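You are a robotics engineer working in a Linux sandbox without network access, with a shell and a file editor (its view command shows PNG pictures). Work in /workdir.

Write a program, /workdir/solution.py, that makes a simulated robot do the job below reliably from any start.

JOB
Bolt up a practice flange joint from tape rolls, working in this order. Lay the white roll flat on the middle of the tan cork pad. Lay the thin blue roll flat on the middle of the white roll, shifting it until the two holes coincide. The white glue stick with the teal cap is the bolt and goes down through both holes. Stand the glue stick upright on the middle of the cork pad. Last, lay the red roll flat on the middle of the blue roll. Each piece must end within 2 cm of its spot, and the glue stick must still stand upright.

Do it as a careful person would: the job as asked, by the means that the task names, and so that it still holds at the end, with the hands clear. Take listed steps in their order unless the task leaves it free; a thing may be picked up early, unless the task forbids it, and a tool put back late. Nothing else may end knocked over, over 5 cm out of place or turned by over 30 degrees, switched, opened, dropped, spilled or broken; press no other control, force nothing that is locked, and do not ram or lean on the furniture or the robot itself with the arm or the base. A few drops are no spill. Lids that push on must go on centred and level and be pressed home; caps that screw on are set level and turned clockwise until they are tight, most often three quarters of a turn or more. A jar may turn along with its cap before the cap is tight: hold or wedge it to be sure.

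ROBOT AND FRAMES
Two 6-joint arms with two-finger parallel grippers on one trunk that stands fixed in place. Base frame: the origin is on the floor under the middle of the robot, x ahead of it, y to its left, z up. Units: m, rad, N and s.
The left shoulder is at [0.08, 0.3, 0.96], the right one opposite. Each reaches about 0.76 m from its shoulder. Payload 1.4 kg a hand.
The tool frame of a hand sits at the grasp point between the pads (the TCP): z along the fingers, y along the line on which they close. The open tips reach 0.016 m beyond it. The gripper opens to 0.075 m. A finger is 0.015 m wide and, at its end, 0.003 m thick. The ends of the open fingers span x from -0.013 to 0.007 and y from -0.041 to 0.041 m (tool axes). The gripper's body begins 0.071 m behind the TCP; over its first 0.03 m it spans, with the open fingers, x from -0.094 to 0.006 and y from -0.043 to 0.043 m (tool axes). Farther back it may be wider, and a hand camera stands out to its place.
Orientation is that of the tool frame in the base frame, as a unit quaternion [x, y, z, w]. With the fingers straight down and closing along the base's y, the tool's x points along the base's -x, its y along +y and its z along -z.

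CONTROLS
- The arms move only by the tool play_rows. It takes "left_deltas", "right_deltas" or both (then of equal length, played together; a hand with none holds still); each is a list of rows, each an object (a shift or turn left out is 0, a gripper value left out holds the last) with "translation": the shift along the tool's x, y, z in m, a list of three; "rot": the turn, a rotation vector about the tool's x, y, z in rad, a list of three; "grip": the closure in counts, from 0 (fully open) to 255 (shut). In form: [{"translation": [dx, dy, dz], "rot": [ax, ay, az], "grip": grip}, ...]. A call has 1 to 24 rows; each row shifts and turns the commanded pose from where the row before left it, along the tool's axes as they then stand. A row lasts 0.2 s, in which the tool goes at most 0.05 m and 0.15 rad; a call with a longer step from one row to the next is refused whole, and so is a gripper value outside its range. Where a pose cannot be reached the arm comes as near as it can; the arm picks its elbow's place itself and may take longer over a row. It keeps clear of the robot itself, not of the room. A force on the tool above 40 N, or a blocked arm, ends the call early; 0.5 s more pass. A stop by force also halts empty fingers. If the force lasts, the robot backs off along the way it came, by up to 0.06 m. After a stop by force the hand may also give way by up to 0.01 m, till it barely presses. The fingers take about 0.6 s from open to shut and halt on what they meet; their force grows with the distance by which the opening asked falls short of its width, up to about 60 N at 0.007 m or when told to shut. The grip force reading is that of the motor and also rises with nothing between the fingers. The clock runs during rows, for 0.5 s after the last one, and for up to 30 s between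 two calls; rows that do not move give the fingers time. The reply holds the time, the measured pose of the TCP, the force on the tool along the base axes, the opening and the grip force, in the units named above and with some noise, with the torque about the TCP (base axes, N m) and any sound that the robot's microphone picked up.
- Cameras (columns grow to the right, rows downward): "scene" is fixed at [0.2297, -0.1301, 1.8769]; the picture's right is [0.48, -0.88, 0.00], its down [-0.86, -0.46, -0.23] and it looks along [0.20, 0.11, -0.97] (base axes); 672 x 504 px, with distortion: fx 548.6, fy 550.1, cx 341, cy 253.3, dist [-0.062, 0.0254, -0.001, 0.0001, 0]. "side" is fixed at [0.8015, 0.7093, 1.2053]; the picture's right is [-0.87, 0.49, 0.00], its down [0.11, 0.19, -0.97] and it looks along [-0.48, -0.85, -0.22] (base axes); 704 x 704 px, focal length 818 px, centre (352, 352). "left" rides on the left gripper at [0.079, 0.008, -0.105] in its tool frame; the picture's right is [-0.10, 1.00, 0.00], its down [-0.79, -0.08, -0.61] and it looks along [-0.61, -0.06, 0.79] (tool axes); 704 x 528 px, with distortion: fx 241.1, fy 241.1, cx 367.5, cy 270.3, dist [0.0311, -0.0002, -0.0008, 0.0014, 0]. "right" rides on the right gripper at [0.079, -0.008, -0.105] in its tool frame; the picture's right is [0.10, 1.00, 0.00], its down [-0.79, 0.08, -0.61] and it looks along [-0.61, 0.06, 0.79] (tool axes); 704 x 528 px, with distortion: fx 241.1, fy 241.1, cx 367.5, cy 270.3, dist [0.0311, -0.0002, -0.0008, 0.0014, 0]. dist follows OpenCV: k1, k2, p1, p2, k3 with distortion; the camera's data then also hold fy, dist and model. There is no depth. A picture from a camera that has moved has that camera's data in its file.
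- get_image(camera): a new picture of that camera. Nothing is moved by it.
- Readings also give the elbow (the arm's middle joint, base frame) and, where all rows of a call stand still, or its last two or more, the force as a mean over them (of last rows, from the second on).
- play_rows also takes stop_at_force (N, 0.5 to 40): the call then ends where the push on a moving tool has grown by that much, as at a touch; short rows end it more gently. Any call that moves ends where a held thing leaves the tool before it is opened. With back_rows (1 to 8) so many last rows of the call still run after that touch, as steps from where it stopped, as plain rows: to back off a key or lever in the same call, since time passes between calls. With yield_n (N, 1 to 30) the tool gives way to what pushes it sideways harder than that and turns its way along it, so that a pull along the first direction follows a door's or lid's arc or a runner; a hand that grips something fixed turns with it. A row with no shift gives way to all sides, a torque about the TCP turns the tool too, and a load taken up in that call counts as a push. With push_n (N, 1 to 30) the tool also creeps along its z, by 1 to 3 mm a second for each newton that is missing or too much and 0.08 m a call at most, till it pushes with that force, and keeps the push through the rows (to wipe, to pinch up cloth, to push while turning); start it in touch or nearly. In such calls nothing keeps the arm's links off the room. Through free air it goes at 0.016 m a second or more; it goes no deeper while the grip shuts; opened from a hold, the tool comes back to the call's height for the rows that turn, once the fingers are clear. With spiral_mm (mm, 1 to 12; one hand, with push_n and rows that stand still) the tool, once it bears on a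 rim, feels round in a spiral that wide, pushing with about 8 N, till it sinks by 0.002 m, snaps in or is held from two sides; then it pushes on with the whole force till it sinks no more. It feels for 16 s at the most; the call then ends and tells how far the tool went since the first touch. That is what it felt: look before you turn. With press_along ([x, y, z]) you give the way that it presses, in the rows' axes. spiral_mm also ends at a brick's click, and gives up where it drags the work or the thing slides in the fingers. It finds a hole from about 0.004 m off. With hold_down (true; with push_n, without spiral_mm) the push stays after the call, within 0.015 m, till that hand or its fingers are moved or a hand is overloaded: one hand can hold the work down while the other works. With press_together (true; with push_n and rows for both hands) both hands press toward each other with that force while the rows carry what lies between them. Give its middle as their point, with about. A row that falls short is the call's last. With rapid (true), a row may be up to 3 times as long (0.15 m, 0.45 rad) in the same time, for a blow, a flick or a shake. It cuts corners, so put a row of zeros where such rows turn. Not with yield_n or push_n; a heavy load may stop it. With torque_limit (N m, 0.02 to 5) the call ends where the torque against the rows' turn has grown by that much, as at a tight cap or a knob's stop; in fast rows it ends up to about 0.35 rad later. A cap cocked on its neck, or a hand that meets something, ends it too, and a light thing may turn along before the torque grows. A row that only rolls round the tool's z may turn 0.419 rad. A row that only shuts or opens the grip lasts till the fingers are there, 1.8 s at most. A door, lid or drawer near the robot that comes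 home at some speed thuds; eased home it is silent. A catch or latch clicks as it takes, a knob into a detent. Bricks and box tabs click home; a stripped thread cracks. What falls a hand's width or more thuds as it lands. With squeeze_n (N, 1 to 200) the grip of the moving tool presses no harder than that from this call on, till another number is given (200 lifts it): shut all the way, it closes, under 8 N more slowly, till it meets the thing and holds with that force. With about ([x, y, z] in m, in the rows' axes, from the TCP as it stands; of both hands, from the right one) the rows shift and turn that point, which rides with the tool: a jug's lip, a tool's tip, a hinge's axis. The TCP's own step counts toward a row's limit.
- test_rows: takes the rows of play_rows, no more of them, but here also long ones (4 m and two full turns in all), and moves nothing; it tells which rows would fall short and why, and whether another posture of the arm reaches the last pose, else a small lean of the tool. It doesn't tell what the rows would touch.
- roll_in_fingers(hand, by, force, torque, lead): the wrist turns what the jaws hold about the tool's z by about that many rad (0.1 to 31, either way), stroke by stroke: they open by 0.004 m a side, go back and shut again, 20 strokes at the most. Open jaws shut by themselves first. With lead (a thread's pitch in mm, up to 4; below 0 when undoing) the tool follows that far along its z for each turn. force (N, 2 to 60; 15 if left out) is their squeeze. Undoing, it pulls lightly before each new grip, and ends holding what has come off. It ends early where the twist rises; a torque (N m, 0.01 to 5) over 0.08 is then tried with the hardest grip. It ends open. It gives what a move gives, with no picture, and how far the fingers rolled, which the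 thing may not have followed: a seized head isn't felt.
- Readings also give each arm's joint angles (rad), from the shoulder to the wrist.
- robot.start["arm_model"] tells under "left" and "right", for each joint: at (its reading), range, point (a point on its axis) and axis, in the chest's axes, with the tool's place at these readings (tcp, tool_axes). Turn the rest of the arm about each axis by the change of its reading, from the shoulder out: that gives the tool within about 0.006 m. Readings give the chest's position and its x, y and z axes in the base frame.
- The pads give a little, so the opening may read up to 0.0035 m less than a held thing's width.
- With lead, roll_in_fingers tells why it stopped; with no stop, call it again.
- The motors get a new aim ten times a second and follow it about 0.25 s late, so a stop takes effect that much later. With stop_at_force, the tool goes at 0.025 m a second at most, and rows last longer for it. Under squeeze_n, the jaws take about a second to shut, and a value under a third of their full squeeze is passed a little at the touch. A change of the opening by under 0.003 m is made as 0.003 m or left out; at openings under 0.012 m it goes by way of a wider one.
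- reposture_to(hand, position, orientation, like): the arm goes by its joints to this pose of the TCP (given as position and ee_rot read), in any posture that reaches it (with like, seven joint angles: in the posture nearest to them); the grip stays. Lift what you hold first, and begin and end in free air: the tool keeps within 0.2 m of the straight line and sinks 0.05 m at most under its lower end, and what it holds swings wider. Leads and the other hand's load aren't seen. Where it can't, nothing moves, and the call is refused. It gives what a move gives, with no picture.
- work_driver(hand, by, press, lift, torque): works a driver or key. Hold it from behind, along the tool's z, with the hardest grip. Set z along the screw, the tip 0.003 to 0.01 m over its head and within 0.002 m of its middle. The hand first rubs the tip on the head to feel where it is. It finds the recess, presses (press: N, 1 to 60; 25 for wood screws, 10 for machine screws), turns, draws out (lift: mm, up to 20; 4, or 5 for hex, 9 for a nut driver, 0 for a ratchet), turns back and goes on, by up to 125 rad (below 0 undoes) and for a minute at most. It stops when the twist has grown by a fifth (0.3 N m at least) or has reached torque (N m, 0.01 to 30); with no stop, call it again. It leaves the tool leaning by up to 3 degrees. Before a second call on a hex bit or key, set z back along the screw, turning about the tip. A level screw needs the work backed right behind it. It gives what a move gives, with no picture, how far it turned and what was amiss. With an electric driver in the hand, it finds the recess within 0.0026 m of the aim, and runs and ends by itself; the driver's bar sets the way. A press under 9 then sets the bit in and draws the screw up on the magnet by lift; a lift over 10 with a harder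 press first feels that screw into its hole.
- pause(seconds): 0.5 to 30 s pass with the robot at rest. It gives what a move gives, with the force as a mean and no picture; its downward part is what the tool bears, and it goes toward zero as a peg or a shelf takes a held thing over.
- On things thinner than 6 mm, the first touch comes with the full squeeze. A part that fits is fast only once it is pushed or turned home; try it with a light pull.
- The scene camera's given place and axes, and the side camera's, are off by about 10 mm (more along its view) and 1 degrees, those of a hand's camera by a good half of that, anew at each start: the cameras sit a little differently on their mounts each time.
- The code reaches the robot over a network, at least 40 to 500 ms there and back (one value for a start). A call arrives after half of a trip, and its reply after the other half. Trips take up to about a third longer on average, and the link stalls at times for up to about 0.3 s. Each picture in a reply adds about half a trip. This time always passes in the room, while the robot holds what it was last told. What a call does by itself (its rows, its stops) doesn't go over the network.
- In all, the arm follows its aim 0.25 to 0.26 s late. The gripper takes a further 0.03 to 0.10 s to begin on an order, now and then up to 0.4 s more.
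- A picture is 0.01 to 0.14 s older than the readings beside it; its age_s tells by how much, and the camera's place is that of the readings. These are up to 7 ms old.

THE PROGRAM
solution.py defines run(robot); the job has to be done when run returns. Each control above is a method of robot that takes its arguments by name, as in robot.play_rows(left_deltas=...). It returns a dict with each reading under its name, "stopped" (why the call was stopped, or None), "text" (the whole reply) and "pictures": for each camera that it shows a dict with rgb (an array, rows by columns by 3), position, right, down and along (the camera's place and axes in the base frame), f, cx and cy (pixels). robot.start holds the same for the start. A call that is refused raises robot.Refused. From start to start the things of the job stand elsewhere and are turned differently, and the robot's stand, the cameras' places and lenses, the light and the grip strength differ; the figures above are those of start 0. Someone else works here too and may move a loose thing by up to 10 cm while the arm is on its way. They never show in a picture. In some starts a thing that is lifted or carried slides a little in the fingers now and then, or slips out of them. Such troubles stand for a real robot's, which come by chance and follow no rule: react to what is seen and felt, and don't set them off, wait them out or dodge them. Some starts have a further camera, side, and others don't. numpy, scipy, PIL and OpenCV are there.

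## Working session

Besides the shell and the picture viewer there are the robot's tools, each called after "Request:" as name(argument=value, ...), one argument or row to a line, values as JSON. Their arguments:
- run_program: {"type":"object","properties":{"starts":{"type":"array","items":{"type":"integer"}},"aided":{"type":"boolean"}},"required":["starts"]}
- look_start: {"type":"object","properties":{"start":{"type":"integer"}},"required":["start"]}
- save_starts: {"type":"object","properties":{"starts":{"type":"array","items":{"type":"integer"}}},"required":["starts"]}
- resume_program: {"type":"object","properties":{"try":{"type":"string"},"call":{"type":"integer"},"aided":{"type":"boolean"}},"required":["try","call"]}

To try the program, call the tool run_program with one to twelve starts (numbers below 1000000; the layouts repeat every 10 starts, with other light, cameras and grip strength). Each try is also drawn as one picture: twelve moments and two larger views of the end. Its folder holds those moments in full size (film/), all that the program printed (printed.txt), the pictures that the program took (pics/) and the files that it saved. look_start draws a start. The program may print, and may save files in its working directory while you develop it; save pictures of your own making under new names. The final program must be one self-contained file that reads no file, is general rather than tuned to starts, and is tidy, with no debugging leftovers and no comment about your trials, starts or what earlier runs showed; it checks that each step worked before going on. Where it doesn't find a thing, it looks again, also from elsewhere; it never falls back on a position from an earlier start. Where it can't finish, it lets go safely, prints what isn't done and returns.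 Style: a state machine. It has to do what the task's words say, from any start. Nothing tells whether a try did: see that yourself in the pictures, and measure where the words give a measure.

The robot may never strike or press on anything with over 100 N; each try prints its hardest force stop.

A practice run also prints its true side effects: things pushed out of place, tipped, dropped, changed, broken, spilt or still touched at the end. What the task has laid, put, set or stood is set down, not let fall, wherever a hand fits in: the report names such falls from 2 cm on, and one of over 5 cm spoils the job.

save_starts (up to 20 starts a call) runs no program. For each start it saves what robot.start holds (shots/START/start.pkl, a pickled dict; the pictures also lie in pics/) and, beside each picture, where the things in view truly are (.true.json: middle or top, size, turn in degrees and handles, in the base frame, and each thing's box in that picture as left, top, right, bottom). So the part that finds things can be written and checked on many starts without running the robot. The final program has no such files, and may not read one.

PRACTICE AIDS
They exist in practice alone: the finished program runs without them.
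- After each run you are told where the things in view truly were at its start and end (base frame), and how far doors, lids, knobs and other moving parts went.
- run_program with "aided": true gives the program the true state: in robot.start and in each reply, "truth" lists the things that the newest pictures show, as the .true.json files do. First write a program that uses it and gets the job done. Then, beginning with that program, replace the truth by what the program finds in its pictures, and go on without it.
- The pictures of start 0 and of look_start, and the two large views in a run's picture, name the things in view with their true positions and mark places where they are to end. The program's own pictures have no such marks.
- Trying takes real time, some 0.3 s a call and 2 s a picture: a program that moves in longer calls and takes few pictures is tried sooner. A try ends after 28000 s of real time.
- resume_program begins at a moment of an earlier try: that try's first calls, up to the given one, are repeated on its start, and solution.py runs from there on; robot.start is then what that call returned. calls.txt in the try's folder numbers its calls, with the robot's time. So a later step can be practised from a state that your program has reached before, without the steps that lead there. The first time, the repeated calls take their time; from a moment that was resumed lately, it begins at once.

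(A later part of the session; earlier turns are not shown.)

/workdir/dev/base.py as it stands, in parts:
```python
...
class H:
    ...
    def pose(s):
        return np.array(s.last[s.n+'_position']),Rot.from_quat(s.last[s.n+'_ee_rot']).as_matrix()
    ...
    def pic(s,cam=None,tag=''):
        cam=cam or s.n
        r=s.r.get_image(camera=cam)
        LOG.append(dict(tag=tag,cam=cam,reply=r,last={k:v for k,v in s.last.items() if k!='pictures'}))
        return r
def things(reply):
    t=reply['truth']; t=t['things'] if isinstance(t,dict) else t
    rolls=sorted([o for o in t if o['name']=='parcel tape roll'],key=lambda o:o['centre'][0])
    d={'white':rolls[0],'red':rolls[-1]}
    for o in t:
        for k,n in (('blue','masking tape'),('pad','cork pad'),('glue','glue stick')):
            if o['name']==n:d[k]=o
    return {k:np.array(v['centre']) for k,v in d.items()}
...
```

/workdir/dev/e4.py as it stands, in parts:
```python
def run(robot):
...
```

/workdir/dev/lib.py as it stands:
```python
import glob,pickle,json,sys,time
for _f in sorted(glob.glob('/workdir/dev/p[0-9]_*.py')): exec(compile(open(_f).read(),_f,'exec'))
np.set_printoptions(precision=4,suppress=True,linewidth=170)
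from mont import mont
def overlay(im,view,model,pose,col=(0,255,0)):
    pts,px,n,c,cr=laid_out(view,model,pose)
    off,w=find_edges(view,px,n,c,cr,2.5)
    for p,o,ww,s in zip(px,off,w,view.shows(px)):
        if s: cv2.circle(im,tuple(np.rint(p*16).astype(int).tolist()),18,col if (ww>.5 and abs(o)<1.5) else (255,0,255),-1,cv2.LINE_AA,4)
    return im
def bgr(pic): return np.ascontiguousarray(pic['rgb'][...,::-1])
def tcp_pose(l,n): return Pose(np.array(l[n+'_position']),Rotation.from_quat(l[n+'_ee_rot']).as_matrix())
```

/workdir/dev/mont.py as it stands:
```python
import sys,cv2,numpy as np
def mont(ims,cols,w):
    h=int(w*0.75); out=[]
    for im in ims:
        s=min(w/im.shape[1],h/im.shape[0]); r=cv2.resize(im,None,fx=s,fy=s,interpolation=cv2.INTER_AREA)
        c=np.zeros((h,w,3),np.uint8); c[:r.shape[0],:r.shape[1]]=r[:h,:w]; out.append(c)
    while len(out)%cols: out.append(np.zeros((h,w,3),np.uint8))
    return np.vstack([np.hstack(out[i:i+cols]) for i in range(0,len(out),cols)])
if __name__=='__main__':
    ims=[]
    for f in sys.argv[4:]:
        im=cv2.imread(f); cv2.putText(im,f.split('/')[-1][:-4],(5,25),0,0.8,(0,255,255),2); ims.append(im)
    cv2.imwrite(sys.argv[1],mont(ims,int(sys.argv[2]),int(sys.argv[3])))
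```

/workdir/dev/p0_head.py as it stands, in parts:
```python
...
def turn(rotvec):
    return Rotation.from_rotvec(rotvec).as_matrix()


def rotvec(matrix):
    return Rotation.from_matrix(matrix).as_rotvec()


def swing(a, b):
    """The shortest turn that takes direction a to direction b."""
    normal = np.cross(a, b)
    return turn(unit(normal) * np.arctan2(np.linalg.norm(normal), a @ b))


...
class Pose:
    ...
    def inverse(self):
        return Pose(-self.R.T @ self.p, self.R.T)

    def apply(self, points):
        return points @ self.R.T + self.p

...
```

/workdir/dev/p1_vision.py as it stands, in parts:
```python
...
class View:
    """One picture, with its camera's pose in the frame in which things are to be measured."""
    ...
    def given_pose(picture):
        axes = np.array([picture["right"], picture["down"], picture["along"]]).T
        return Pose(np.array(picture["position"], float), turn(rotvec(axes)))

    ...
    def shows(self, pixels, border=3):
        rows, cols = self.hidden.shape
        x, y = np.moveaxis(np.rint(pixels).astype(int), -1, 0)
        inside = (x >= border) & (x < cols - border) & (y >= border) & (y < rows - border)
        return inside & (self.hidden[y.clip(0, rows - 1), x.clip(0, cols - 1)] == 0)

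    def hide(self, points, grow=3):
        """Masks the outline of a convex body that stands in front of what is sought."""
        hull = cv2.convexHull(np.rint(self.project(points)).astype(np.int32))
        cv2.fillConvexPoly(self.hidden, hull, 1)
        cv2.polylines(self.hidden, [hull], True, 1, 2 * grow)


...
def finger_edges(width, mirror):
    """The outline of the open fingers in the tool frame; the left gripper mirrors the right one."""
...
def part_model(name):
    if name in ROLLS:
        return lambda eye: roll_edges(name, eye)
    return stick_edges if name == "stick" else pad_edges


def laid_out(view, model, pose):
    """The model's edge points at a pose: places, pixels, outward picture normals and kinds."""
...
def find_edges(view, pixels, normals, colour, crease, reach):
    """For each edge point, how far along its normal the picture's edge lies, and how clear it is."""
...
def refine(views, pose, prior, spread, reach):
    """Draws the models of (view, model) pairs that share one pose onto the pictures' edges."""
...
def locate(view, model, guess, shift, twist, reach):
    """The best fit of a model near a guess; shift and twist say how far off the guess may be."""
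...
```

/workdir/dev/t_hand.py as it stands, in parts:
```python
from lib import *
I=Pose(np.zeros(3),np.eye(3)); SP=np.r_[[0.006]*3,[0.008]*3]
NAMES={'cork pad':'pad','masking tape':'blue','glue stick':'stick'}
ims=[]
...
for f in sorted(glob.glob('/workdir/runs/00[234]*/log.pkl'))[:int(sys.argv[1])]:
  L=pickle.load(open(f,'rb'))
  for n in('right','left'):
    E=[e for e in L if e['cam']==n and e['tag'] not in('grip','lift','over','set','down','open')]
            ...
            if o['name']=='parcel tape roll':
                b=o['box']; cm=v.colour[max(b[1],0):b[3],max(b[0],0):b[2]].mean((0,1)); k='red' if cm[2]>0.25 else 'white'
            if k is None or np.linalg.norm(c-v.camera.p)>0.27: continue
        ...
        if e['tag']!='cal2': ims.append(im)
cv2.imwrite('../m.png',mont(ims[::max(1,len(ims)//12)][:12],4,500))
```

```bash
cd /workdir/dev; python - <<'E'
import re
s=open('t_hand.py').read()
s=s.replace("""b=o['box']; cm=v.colour[max(b[1],0):b[3],max(b[0],0):b[2]].mean((0,1)); k='red' if cm[2]>0.25 else 'white'""","""k='red' if np.hypot(*(c-T0['red'])[:2])<0.03 else 'white'""")
s=s.replace("  L=pickle.load(open(f,'rb'))\n","  L=pickle.load(open(f,'rb')); st=int(f.split('/')[-2].split('start')[1])%10; T0=things({'truth':json.load(open(f'/workdir/shots/{st}/pics/000_scene.true.json'))})\n")
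s=s.replace("from lib import *\n","from lib import *\nfrom base import things\n")
open('t_hand.py','w').write(s)
E
time python t_hand.py 11; cat e3.py; cat e4.py; cat ../runs/005_start9/printed.txt | head -60
```

```text
002_start1 right mount [-9.5 -0.9  8.6] 0.8
   hover white  share 0.86 roll/pitch [-2.6  1.9] +- [0.3 0.3] dp [-1 -1 -6] rel [ -2  47 -83]
   low   white  share 0.85 roll/pitch [-2.7  1.9] +- [0.3 0.3] dp [-1 -2 -6] rel [ -2  46 -59]
   up    white  share 0.83 roll/pitch [-3.4  1.6] +- [0.3 0.4] dp [-1 -2 -7] rel [ 11  43 -73]
   up    pad    share 0.47 roll/pitch [-1.3  3. ] +- [1.4 1.1] dp [-9 -7  3] rel [   2   48 -101]
003_start3 right mount [ 5.1 -7.8 -2. ] 0.85
   hover red    share 0.59 roll/pitch [-3.5 -1.9] +- [0.6 0.6] dp [-8  5 15] rel [ 42  -1 -56]
   drag  red    share 0.31 roll/pitch [-2.3 -4.6] +- [0.8 0.6] dp [-17   2 -15] rel [ 48   1 -19]
   drag  red    share 0.34 roll/pitch [ 0.  -3.7] +- [0.7 0.6] dp [ -8   2 -11] rel [ 66   3 -12]
   drag  red    share 0.60 roll/pitch [-2.8  0.5] +- [0.8 0.5] dp [-6  5 16] rel [91  3 -4]
   up    red    share 0.50 roll/pitch [-2.8  1.6] +- [1.1 0.8] dp [ 3  8 11] rel [ 92   3 -72]
003_start7 right mount [0.4 5.3 4.2] 0.93
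   hover red    share 0.85 roll/pitch [-2.8 -0.3] +- [0.5 0.6] dp [-3  7  5] rel [ 40  -3 -62]
   drag  red    share 0.82 roll/pitch [-2.6 -0.4] +- [0.5 0.6] dp [-3  6  5] rel [ 40  -3 -27]
   drag  white  share 0.42 roll/pitch [ 0.3 -1.8] +- [1.2 1.2] dp [ -2  -4 -53] rel [ 41  -3 -27]
   drag  white  share 0.45 roll/pitch [ 0.7 -2. ] +- [1.1 1. ] dp [ -3   0 -53] rel [ 44  -1 -27]
   up    white  share 0.00 roll/pitch [ 0. -0.] +- [2.9 2.9] dp [0 0 0] rel [ 47   0 -72]
004_start10 right mount [ 9.1 -1.  -7.1] 0.97
   white white  share 0.92 roll/pitch [-0.9  2.5] +- [0.5 0.4] dp [-1  2 -7] rel [ 65  55 -55]
   pad   pad    share 0.87 roll/pitch [-0.8  2.1] +- [0.6 0.9] dp [-15  -9  -6] rel [ 66  32 -70]
   red   red    share 0.59 roll/pitch [-1.   2.5] +- [0.6 0.6] dp [-2  3 -6] rel [ 62  63 -49]
004_start10 left mount [ 1.5 -1.  -7. ] 0.94
   cal1  stick  share 0.88 roll/pitch [-0.3 -0.5] +- [0.7 1. ] dp [ 0  1 -8] rel [ -17  -11 -149]
   glue  stick  share 0.69 roll/pitch [ 0.4 -0.9] +- [0.8 1.9] dp [ 0  0 -5] rel [ 48  -1 -76]
   blue  blue   share 0.42 roll/pitch [0.5 0.7] +- [0.8 1.4] dp [-1  1 -2] rel [ 47  60 -94]
004_start12 right mount [-6.2 -8.3  2.9] 0.94
   red   pad    share 0.86 roll/pitch [-1.9 -4.2] +- [0.7 0.5] dp [-6  4 14] rel [ 51 196   0]
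004_start12 left mount [-4.8  1.5 -2.7] 0.99
   glue  stick  share 0.63 roll/pitch [-0.8  0.2] +- [1.3 2.7] dp [-8 -1  4] rel [ 91  -2 -23]
   blue  blue   share 0.46 roll/pitch [0.2 0.9] +- [1.3 2. ] dp [ 0  0 -1] rel [ 81  74 -53]
004_start14 right mount [ 9.4 -1.5 -0.6] 0.96
   red   white  share 0.67 roll/pitch [-1.7  0.4] +- [1.  1.8] dp [-2  5 -1] rel [60 70  5]
004_start14 left mount [ 0.2  1.9 -2.7] 0.98
   glue  stick  share 0.72 roll/pitch [0.5 0.2] +- [1.1 2.7] dp [-6 -2 10] rel [ 96  -9 -10]
   blue  pad    share 0.65 roll/pitch [-0.3 -1.8] +- [0.9 0.8] dp [-12  10   1] rel [  80 -114  -32]
   blue  blue   share 0.46 roll/pitch [ 0.9 -0.2] +- [0.8 1.9] dp [-3 -3  6] rel [ 94  52 -24]
   blue  stick  share 0.66 roll/pitch [ 0.1 -0.4] +- [1.3 2.2] dp [ -9 -10   4] rel [-25  92  12]
004_start15 right mount [ 5.4 -4.1  2. ] 0.97
004_start15 left mount [-1.7 -1.6 -3.9] 0.99
   blue  stick  share 0.80 roll/pitch [1.2 0.2] +- [1.2 2.2] dp [15  0 14] rel [ 75 171  41]
004_start16 right mount [-2.4 -1.2  2.6] 0.91
   white white  share 0.90 roll/pitch [-2. -1.] +- [0.5 0.5] dp [-1  2  2] rel [ 64  51 -40]
   pad   white  share 0.85 roll/pitch [-1.8 -0.7] +- [0.6 0.5] dp [-4  6  6] rel [  35 -195  -48]
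   pad   pad    share 0.89 roll/pitch [-1.8 -1.6] +- [0.5 0.8] dp [-15  -2   6] rel [ 61  19 -68]
   red   red    share 0.49 roll/pitch [-2.3  1.2] +- [0.8 0.9] dp [-1  4  3] rel [ 77  53 -21]
004_start16 left mount [1.3 4.1 3.5] 0.93
   glue  stick  share 0.74 roll/pitch [ 0.4 -1.2] +- [0.9 2.1] dp [5 3 0] rel [ 60   4 -71]
   blue  blue   share 0.38 roll/pitch [-0.2 -0.6] +- [1.  1.8] dp [-4 -1  6] rel [ 79  70 -87]
004_start18 right mount [-4.6 -2.3  6.5] 0.95
   pad   white  share 0.69 roll/pitch [0.7 0.2] +- [0.5 0.4] dp [-12   8   2] rel [  13 -129    9]
   red   white  share 0.30 roll/pitch [-0.2  0.5] +- [1. 2.] dp [ -2  10 -10] rel [-22 -63 -33]
   red   pad    share 0.82 roll/pitch [ 3.3 -1.5] +- [0.4 0.6] dp [-7  0  4] rel [  6 103 -71]
   red   red    share 0.19 roll/pitch [ 1.3 -0. ] +- [2.  2.4] dp [-4 10  8] rel [ 93 -66 -51]
004_start18 left mount [-2.1  2.7  0.2] 1.0
004_start19 right mount [ 6.1 -1.8 -8.1] 0.95
   red   white  share 0.73 roll/pitch [0.5 0.7] +- [1.  1.6] dp [-3 -1 -1] rel [75 44 -2]
004_start19 left mount [-0.4 -1.2  1.4] 0.98
   glue  stick  share 0.78 roll/pitch [-1.4 -0.6] +- [1.  2.5] dp [-1  2  3] rel [96 -4 -3]
   blue  blue   share 0.46 roll/pitch [-1.1 -0.6] +- [0.9 1.9] dp [-4 -1  4] rel [ 91  65 -29]
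   blue  stick  share 0.60 roll/pitch [-1.5 -1.6] +- [1.1 2.5] dp [-3 -1  4] rel [ -5 147   7]
004_start21 right mount [-0.2 -5.8  3.6] 0.95
004_start21 left mount [  6.8   1.  -13.3] 0.98
   glue  stick  share 0.82 roll/pitch [-0.  0.] +- [1.2 2.6] dp [-5 -1  7] rel [ 91  15 -21]
   blue  pad    share 0.86 roll/pitch [-1.9 -2.8] +- [0.8 0.8] dp [-21  11  -3] rel [  93 -114  -40]
   blue  blue   share 0.25 roll/pitch [-0.3  0.7] +- [1.8 2.3] dp [-3 -4  6] rel [ 94  53 -32]
   blue  stick  share 0.58 roll/pitch [ 0.3 -0.7] +- [1.1 2.4] dp [-10   1   1] rel [-15   5   4]
def run(robot):
    T=things(robot.start)
    for n,sy,objs in (('right',-0.3,('white','pad','red')),('left',0.3,('glue','blue'))):
        h=H(robot,n); h.show=lambda tag='':None
        p0,R0=h.p.copy(),h.R.copy()
        h.go(h.p+[-0.03,0,0.13])
        h.go([0.48,sy*0.9,1.12],tool(0,np.radians(25)))
        h.pic(tag='cal0')
        h.go(grip=110);h.pic(tag='cal1')
        for o in objs:
            c=T[o]; psi=np.arctan2(c[1]-sy,c[0]-0.06); r=np.hypot(c[1]-sy,c[0]-0.06)
            u=np.array([np.cos(psi),np.sin(psi),0])
            th=np.radians(45 if r<0.58 else 52)
            R=tool(psi,th)
            g=np.r_[c[:2],1.045 if o in('glue','blue') else 1.0]-max(r-0.62,0)*u-(0 if o=='glue' else 0.046*R[:,1])
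            h.go(np.r_[g[:2],1.07],R);h.go(g);h.pic(tag=o)
        h.go(np.r_[h.p[:2],1.08]);h.go([0.36,sy,1.08],tool(0,0.3))
    save()
def run(robot):
    rng=np.random.default_rng(0)
    for n,sy in (('right',-0.3),('left',0.3)):
        h=H(robot,n); h.show=lambda tag='':None
        ch=Chain(robot.start['arm_model'][n],np.array(robot.start['chest position']))
        print(ch.l1,ch.l2,ch.l3,ch.bend,ch.off,ch.out,ch.ik(*h.pose()),robot.start[n+'_joint angles'])
        h.go(h.p+[-0.03,0,0.10])
        h.go([0.40,sy,1.06],tool(0,np.radians(40)))
        c=np.array([0.54,sy*0.7,1.07]); psi=-np.sign(sy)*0.2
        h.go(c,tool(psi,np.radians(52)))
        for k in range(22):
            amp=[0.02,0.02,0.01,0.005,0][k%5]
            p=c+rng.uniform(-1,1,3)*0.02 if amp==0.02 else h.p+rng.uniform(-1,1,3)*amp
            q0,_=ch.ik(h.p,h.R)
            h.go(p,tool(psi+rng.uniform(-.1,.1),np.radians(52+rng.uniform(-3,3))) if amp==0.02 else None,v=0.015,hold=0 if amp else 6)
            q1,m=ch.ik(h.p,h.R); qm,_=ch.ik(*h.pose())
            print('dq',((q1-q0)*1e3).round().astype(int),'trail',((q1-qm)*1e3).round().astype(int),'mm',((h.pose()[0]-h.p)*1e3).round().astype(int),h.last['stopped'] or '')
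        h.go([0.40,sy,1.06],tool(0,np.radians(40)))
0.26399321960989836 0.25217416600437087 0.07400069026882458 0.24030200941583968 [-0.044  -0.     -0.1663] 0.020000249998437525 (array([-0.0045,  0.4687,  1.6267,  1.0463,  0.008 , -0.0045]), np.float64(0.11904848798131706)) [-0.003, 0.468, 0.0, 1.628, 1.045, 1.564, -0.003]
dq [   1  -15  113 -129  -78   58] trail [  1  -8   9 -13  -2   2] mm [ 0  0 -2] 
dq [  -1   52 -165   99   86  -62] trail [  1  11 -12  14   4   0] mm [ 0 -1  3] 
dq [-27  24 -60  36  22 -16] trail [ -3  10 -12  10   4   0] mm [-1  1  2] 
dq [  8 -20  39 -19  -6   4] trail [ 3 -7  5 -1 -2  5] mm [ 2 -1 -1] 
dq [0 0 0 0 0 0] trail [ 1 -9  8 -4  0  2] mm [ 2  0 -2] 
dq [-38 -81 190 -77  50 -40] trail [ -5 -14  11  -9   6  -3] mm [ 1  2 -3] 
dq [  17   58 -208  149   36  -27] trail [  3  10 -13  11   7  -8] mm [-1 -2  1] 
dq [ 8 12 -6 -7 -7  5] trail [ 0  8 -6  3  1 -2] mm [-1  0  2] 
dq [  7 -13  16  -3  -6   4] trail [ 2 -4 10 -2 -2  2] mm [ 2 -1  2] 
dq [0 0 0 0 0 0] trail [ 2 -4  8 -1 -1  1] mm [2 0 1] 
dq [  13   42    3  -40 -115   87] trail [ 3 18 -1 -3 -8  7] mm [-3 -1  8] 
dq [ 20 -88  59  26 -31  23] trail [  3 -15  14  -1  -8  10] mm [ 3  0 -1] 
dq [ 22 -23   3  20 -17  13] trail [  0 -13  15   0  -5   7] mm [3 1 0] 
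dq [ 12 -10  30 -19  -9   7] trail [  3 -17  17 -16  -6  10] mm [ 2  0 -3] 
dq [0 0 0 0 0 0] trail [  4 -14  12 -14  -8  10] mm [ 1 -1 -4] 
dq [-67 119 -34 -42  81 -63] trail [-5 11 -8 -8  2 -3] mm [-4  1  1] 
dq [ 34 -96  79  17  15 -12] trail [ 3 -8 10  3  4 -2] mm [ 3 -1  1] 
dq [-11  29  -3 -25   9  -7] trail [-2 12  2 -8  3 -2] mm [-2  0  5] 
dq [10  8 -7 -1 -8  7] trail [  3   9  -1 -11   1   3] mm [-3 -2  2] 
dq [0 0 0 0 0 0] trail [  3   9  -1 -10  -2   3] mm [-3 -2  2] 
dq [  43   28 -135   48  -67   53] trail [  3  14 -12   6  -4   4] mm [-2 -1  3] 
dq [-42 -38  72 -32  27 -20] trail [ -5 -14   8 -14   8  -1] mm [ 0  1 -5] 
0.26399232943401973 0.25228240128871454 0.07398285237441854 0.24011952659154834 [-0.044  -0.     -0.1664] 0.020000249998437525 (array([0.0034, 0.4687, 1.6257, 1.0512, 0.006 , 0.0034]), np.float64(0.11894551062248032)) [-0.005, 0.468, 0.0, 1.627, 1.051, 1.576, -0.003]
dq [  35  -18  113 -140    8   -7] trail [ 2 -5  0 -7  0 -1] mm [-1 -1 -3] 
dq [-101   83 -222  141  123  -88] trail [ -3  16 -23  17   6  -8] mm [-2  1  1] 
dq [ 19 -31   9  21 -15  11] trail [  6 -15 -11   5  -4   1] mm [  1  -3 -11] 
dq [ 1 11 -3 -8 -1  1] trail [  6  -5 -12  -3  -4   1] mm [-2 -2 -8] 
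dq [0 0 0 0 0 0] trail [  6  -4 -14  -1  -5   3] mm [-2 -2 -8] 
dq [  66  -41   45   20 -205  150] trail [  7 -11  11   3 -10   4] mm [ 3 -2  0] 
dq [-39  16  17 -37  27 -21] trail [ -6   1  14 -10   5  -2] mm [0 2 5] 
dq [ 22 -10  47 -36 -18  13] trail [  5  -8  11 -15  -2   7] mm [-1 -2 -2] 
dq [ -9  16 -13  -3   7  -6] trail [ -2   7  -1 -12   8   2] mm [-3  0  1] 
dq [0 0 0 0 0 0] trail [-2  8 -3 -9  8  2] mm [-3  0  1] 
dq [ -11   -7 -102  173   45  -29] trail [-3  1 -7  3  4 -3] mm [ 0  1 -2] 
dq [   5  -55  151 -141   87  -70] trail [  0 -13   7  -8   7  -5] mm [ 1 -1 -4] 
dq [ -7 -11 -12  24   5  -4] trail [ -4 -14  -3   4   9  -5] mm [ 2  0 -7] 
dq [ 13   1   5  -6 -10   8] trail [  4 -14   1  -1   0   2] mm [ 1 -2 -6] 
dq [0 0 0 0 0 0] trail [  3 -14   2  -1   0   2] mm [ 1 -2 -6] 
dq [  17  -17    1   -8 -136  101] trail [  4 -13  -3  -1  -1   9] mm [ 0 -2 -7] 
dq [ 28  73   7  -4  33 -16] trail [ 8  7  4 -2 -1  0] mm [-1 -4  5] 
dq [-10  16 -36  20   8  -7] trail [ -1  13 -15   7   2  -2] mm [-2  0  1] 
dq [ -8  22 -42  20   6  -5] trail [ -6  14 -15  11   6  -6] mm [-1  2  2] 
dq [0 0 0 0 0 0] trail [ -6  15 -17  13   6  -6] mm [-1  2  2] 
dq [ 38 -27 -46  55 -39  30] trail [  7 -11 -11   7 -11   8] mm [ 1 -2 -9] 
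dq [  -4   -8  103 -171    4  -13] trail [  2 -12  12 -13  -6  -5] mm [ 1  0 -3] 
real	0m22.324s
user	0m21.461s
sys	0m0.531s
```

View /workdir/start0/pics/000_scene.png

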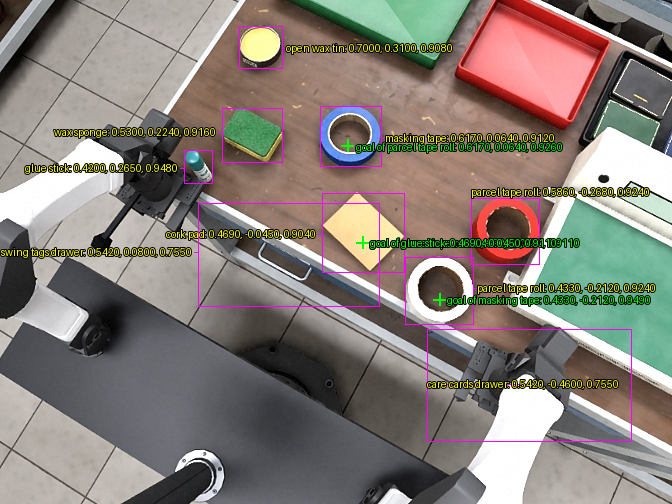

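View /workdir/m.png

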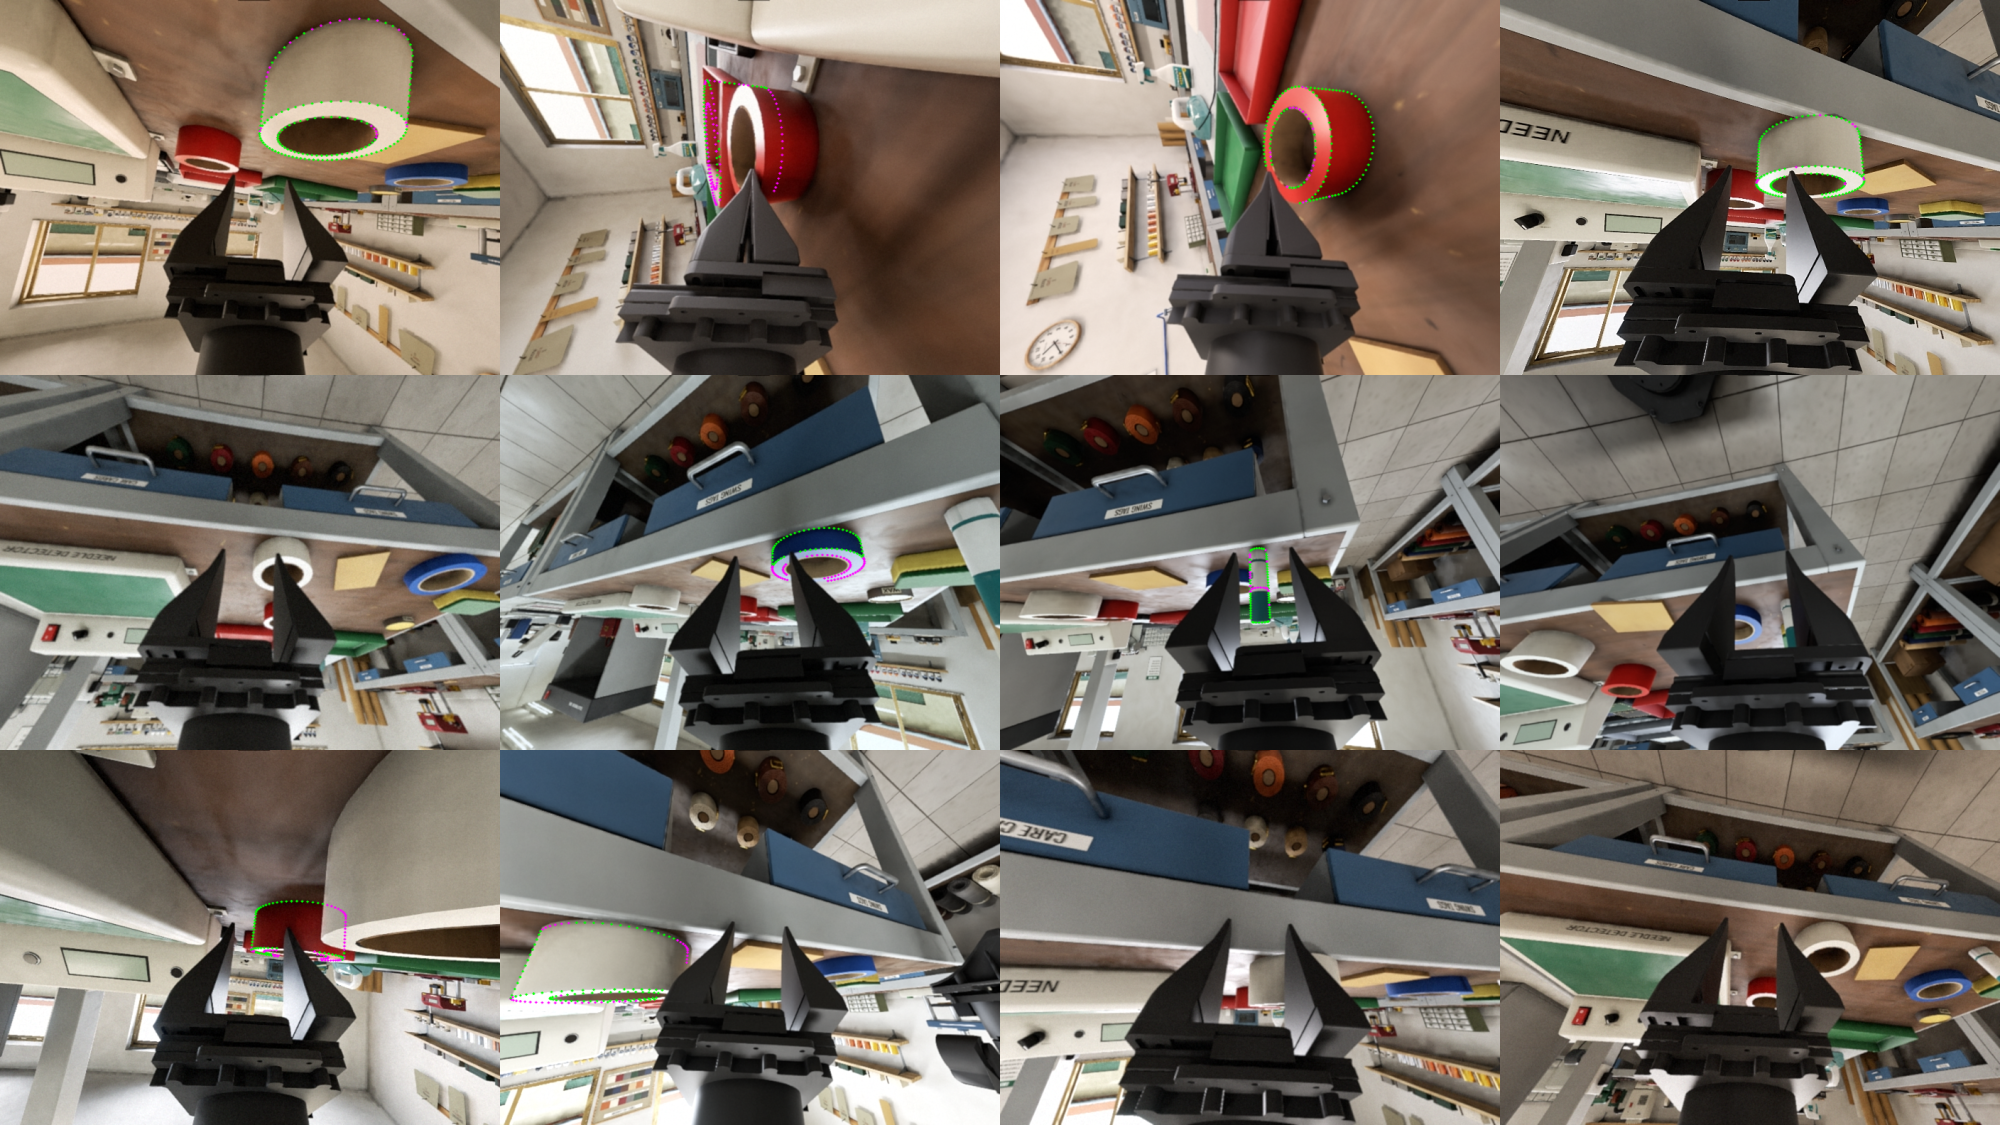

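```bash
cd /workdir/dev; python mont.py ../m2.png 4 500 $(for s in 0 1 2 3 4 5 6 7 8 9; do cp ../shots/$s/pics/000_scene.png /tmp/L$s.png; echo /tmp/L$s.png; done); cat ../shots/3/pics/000_scene.true.json | head -80
```

```text
{"time_s": 0.0, "things": [{"name": "parcel tape roll", "centre": [0.547, -0.286, 0.924], "size": [0.11, 0.11, 0.048], "yaw": -84.0, "tilt": 0, "foot_top_z": [0.9, 0.948], "box": [432, 224, 503, 292]}, {"name": "cork pad", "centre": [0.644, -0.109, 0.904], "size": [0.12, 0.09, 0.008], "yaw": -84.0, "tilt": 0, "foot_top_z": [0.9, 0.908], "box": [350, 131, 433, 202]}, {"name": "masking tape", "centre": [0.653, 0.066, 0.912], "size": [0.112, 0.112, 0.025], "yaw": 155.0, "tilt": 0, "foot_top_z": [0.9, 0.925], "box": [267, 85, 334, 153]}, {"name": "glue stick", "centre": [0.54, 0.02, 0.948], "size": [0.025, 0.024, 0.097], "yaw": 16.0, "tilt": 0, "foot_top_z": [0.9, 0.997], "box": [286, 171, 305, 198]}, {"name": "parcel tape roll", "centre": [0.815, -0.302, 0.924], "size": [0.11, 0.11, 0.048], "yaw": -142.0, "tilt": 0, "foot_top_z": [0.9, 0.948], "box": [500, 82, 573, 155]}, {"name": "wax sponge", "centre": [0.63, 0.211, 0.916], "corners": [[0.6, 0.166, 0.929], [0.66, 0.166, 0.903], [0.66, 0.256, 0.903], [0.6, 0.256, 0.903]], "top_z": 0.932, "box": [185, 68, 252, 126]}, {"name": "swing tags drawer", "centre": [0.642, 0.03, 0.755], "handles": [[0.452, 0.03, 0.761]], "moves": "slides", "axis": [-1.0, 0.0, 0.0], "now": 0.0, "shut_open": [0.0, 0.32], "box": [189, 183, 386, 273]}, {"name": "open wax tin", "centre": [0.8, 0.26, 0.908], "size": [0.077, 0.077, 0.017], "yaw": -180.0, "tilt": 0, "foot_top_z": [0.9, 0.917], "box": [211, -8, 259, 26]}, {"name": "care cards drawer", "centre": [0.642, -0.51, 0.755], "handles": [[0.452, -0.51, 0.761]], "moves": "slides",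 "axis": [-1.0, 0.0, 0.0], "now": 0.0, "shut_open": [0.0, 0.32], "box": [440, 295, 643, 388]}]}
```

View /workdir/m2.png

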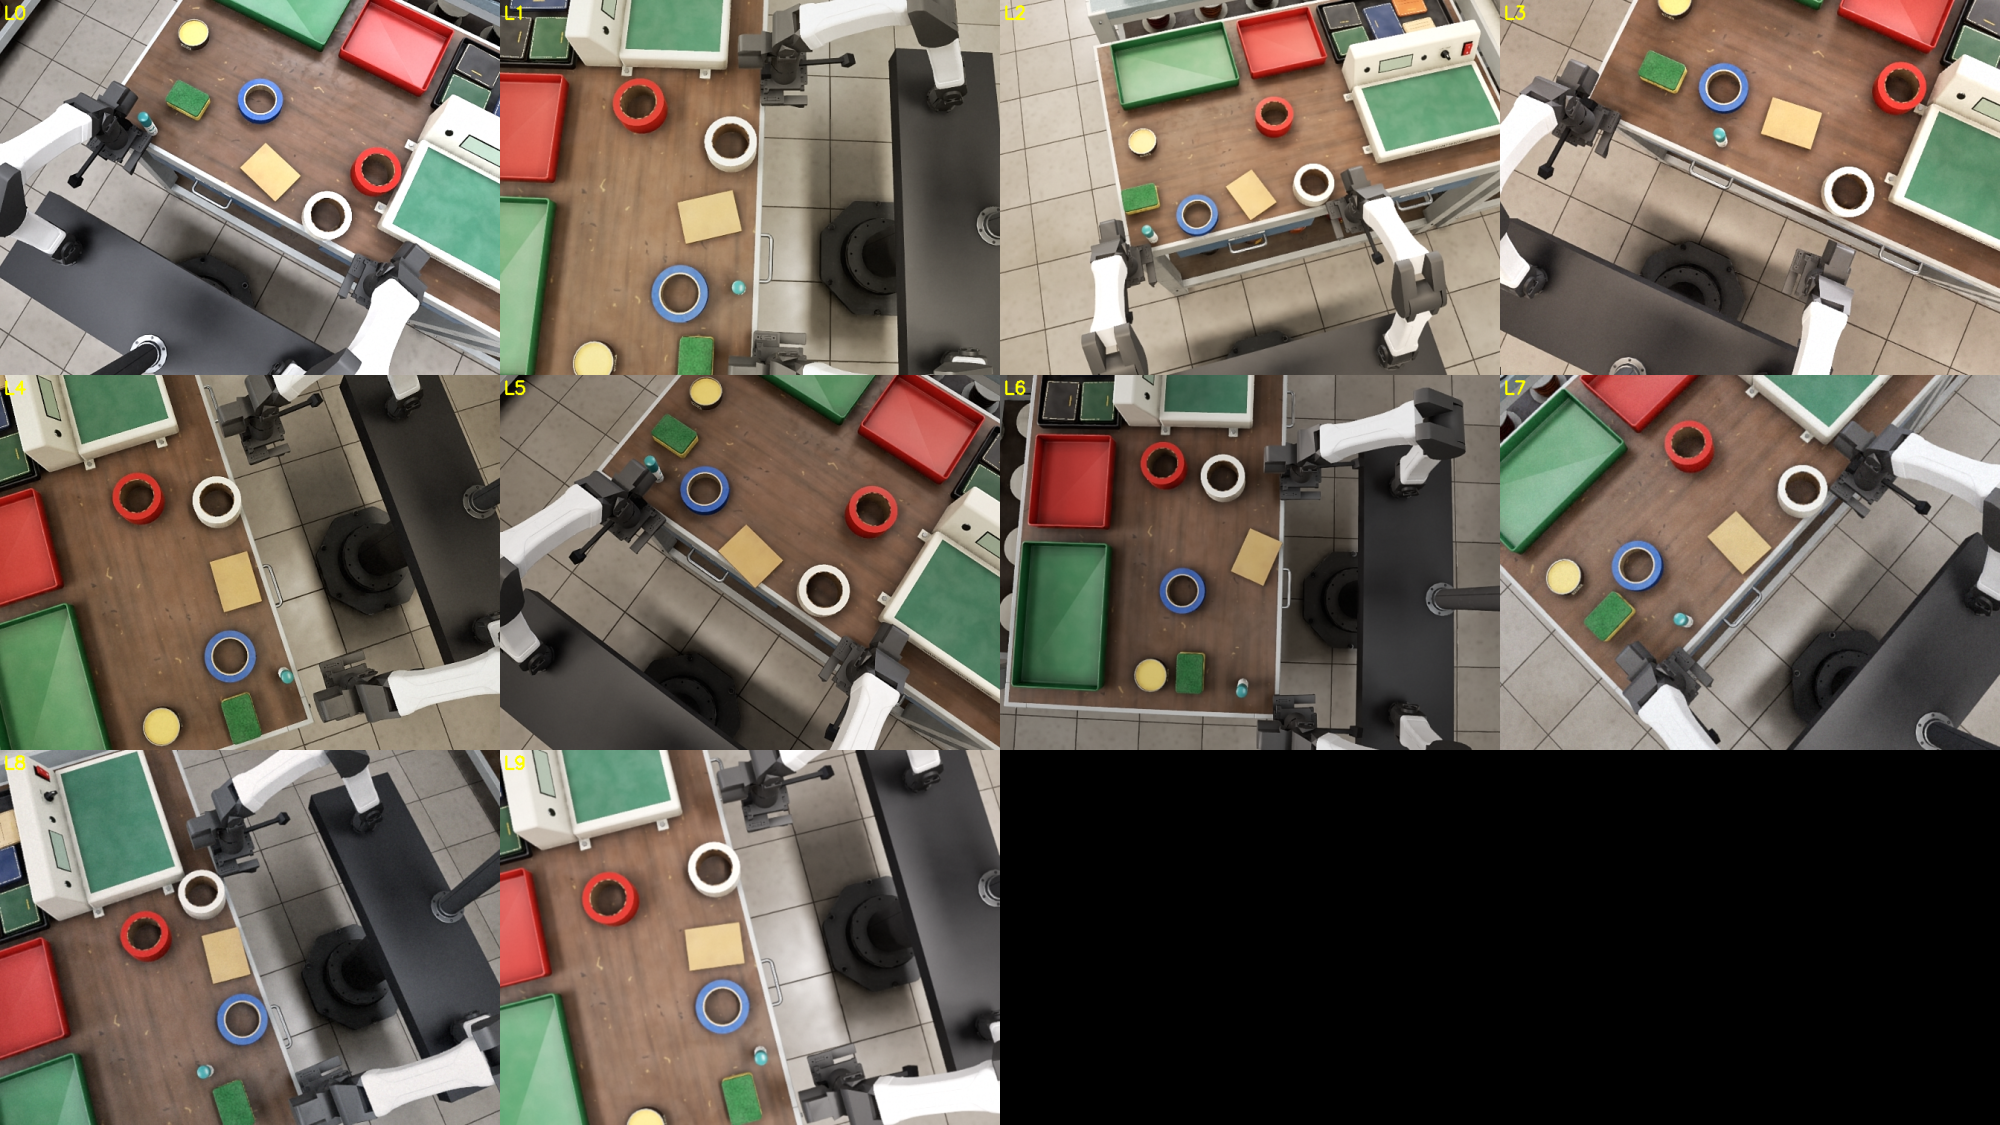

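```bash
cd /workdir/dev; cat > t_zoom.py <<'E'
from lib import *
from base import things
I=Pose(np.zeros(3),np.eye(3)); SP=np.r_[[0.006]*3,[0.008]*3]
NAMES={'pad':'cork pad','blue':'masking tape','stick':'glue stick','white':'parcel tape roll','red':'parcel tape roll'}
def hide_hand(v,tool,w):
    for s in(-1,1):
        v.hide(tool.apply(np.array([[x,s*(w/2+y),z] for x,y,z in[(.007,0,.017),(.007,.003,.017),(-.01,0,.016),(.007,.025,-.055),(.007,.025,-.07),(-.085,0,-.068),(.007,0,-.07)]])))
    v.hide(tool.apply(np.array([[x,y,z] for x in(.008,-.09) for y in(-.045,.045) for z in(-.064,-.13)])))
def load(run,n,tag,k,idx=0):
    L=pickle.load(open(f'/workdir/runs/{run}/log.pkl','rb')); st=int(run.split('start')[1])%10; T0=things({'truth':json.load(open(f'/workdir/shots/{st}/pics/000_scene.true.json'))})
    E=[e for e in L if e['cam']==n]; mir=1 if n=='right' else -1
    nom=tcp_pose(E[0]['last'],n).inverse()@View.given_pose(E[0]['reply']['pictures'][n])
    vm=[(View(e['reply']['pictures'][n],nom),(lambda eye,w=e['last'][n+'_width']:finger_edges(w,mir))) for e in E[:2]]
    ff=max((refine(vm,locate(v,m,I,0.006,0.008,5).pose,I,SP,4) for v,m in vm),key=lambda f:f.seen); mount=ff.pose.inverse()@nom
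    e=[e for e in E if e['tag']==tag][idx]; tool=tcp_pose(e['last'],n); pic=e['reply']['pictures'][n]; v=View(pic,tool@mount); hide_hand(v,tool,e['last'][n+'_width'])
    t=e['reply']['truth']; t=t['things'] if isinstance(t,dict) else t
    o=min([o for o in t if o['name']==NAMES[k]],key=lambda o:np.linalg.norm(np.array(o['centre'])-T0[k.replace('stick','glue')]))
    return v,pic,tool,Pose(np.array(o['centre']),turn(np.radians(o['yaw'])*UP))
CASES=[('004_start10','right','pad','pad'),('004_start16','right','pad','pad'),('004_start10','left','blue','blue'),('004_start16','left','blue','blue'),('004_start10','left','glue','stick'),('004_start16','left','glue','stick'),('004_start10','right','red','red'),('003_start3','right','hover','red'),('003_start3','right','up','red')]
if __name__=='__main__':
  ims=[]
  for c in CASES:
    v,pic,tool,g=load(*c); k=c[3]; ft=locate(v,part_model(k),g,0.015,0.05,5)
    px=laid_out(v,part_model(k),ft.pose)[1]; m=(px.max(0)+px.min(0))/2; s=max(np.ptp(px,axis=0)*[1,4/3])*1.2; Z=640/s
    A=np.array([[Z,0,320-Z*m[0]],[0,Z,240-Z*m[1]]]); im=cv2.warpAffine(bgr(pic),A,(640,480),flags=cv2.INTER_CUBIC)
    pts,px,n,cc,cr=laid_out(v,part_model(k),ft.pose); off,w=find_edges(v,px,n,cc,cr,2.5)
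    for p,o,ww,sh in zip(px@A[:,:2].T+A[:,2],off,w,v.shows(px)):
        if sh: cv2.circle(im,tuple(np.rint(p).astype(int).tolist()),2,(0,255,0) if ww>.5 and abs(o)<1.5 else (255,0,255),-1)
    dR=swing(ft.pose.axis,UP); print(c,round(ft.share,2),np.degrees(rotvec(dR)).round(1),((g.p-dR@(ft.pose.p-tool.p)-tool.p)*1e3).round(1),(ft.error*1e3).round(1))
    ims.append(im)
  cv2.imwrite('../m.png',mont(ims,3,640))
E
python t_zoom.py
```

```text
('004_start10', 'right', 'pad', 'pad') 0.87 [-1.9  1.3  0. ] [ -6.7 -15.7  -5.9] [ 1.5  2.1  1.3  9.9 15.4 10.4]
('004_start16', 'right', 'pad', 'pad') 0.89 [-0.7 -2.3  0. ] [-12.  -10.    6.2] [ 1.9  1.8  1.5  9.2 14.4 11.4]
('004_start10', 'left', 'blue', 'blue') 0.42 [0.8 0.4 0. ] [-0.6  1.7 -1.6] [ 1.5  0.4  2.3 14.2 24.  49.7]
('004_start16', 'left', 'blue', 'blue') 0.38 [-0.5 -0.4  0. ] [-3.7  1.   5.8] [ 2.7  0.7  3.1 18.  31.9 49.9]
('004_start10', 'left', 'glue', 'stick') 0.69 [ 0.3 -0.9  0. ] [-0.5  0.2 -5.2] [ 4.3  0.8  3.1 13.9 33.6 49.9]
('004_start16', 'left', 'glue', 'stick') 0.74 [ 0.1 -1.2  0. ] [5.4 2.2 0.1] [ 4.9  1.1  3.6 16.1 35.8 49.9]
('004_start10', 'right', 'red', 'red') 0.59 [-1.2  2.5  0. ] [-2.2  2.9 -6.2] [ 1.6  1.5  1.  11.3 11.2 49.6]
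('003_start3', 'right', 'hover', 'red') 0.59 [-3.6 -1.8  0. ] [-7.9  4.8 14.6] [ 0.7  0.5  1.  11.2 11.2 49.6]
('003_start3', 'right', 'up', 'red') 0.5 [-2.8  1.6  0. ] [ 3.4  7.5 11.3] [ 2.   1.5  1.5 19.2 13.3 49.9]
```

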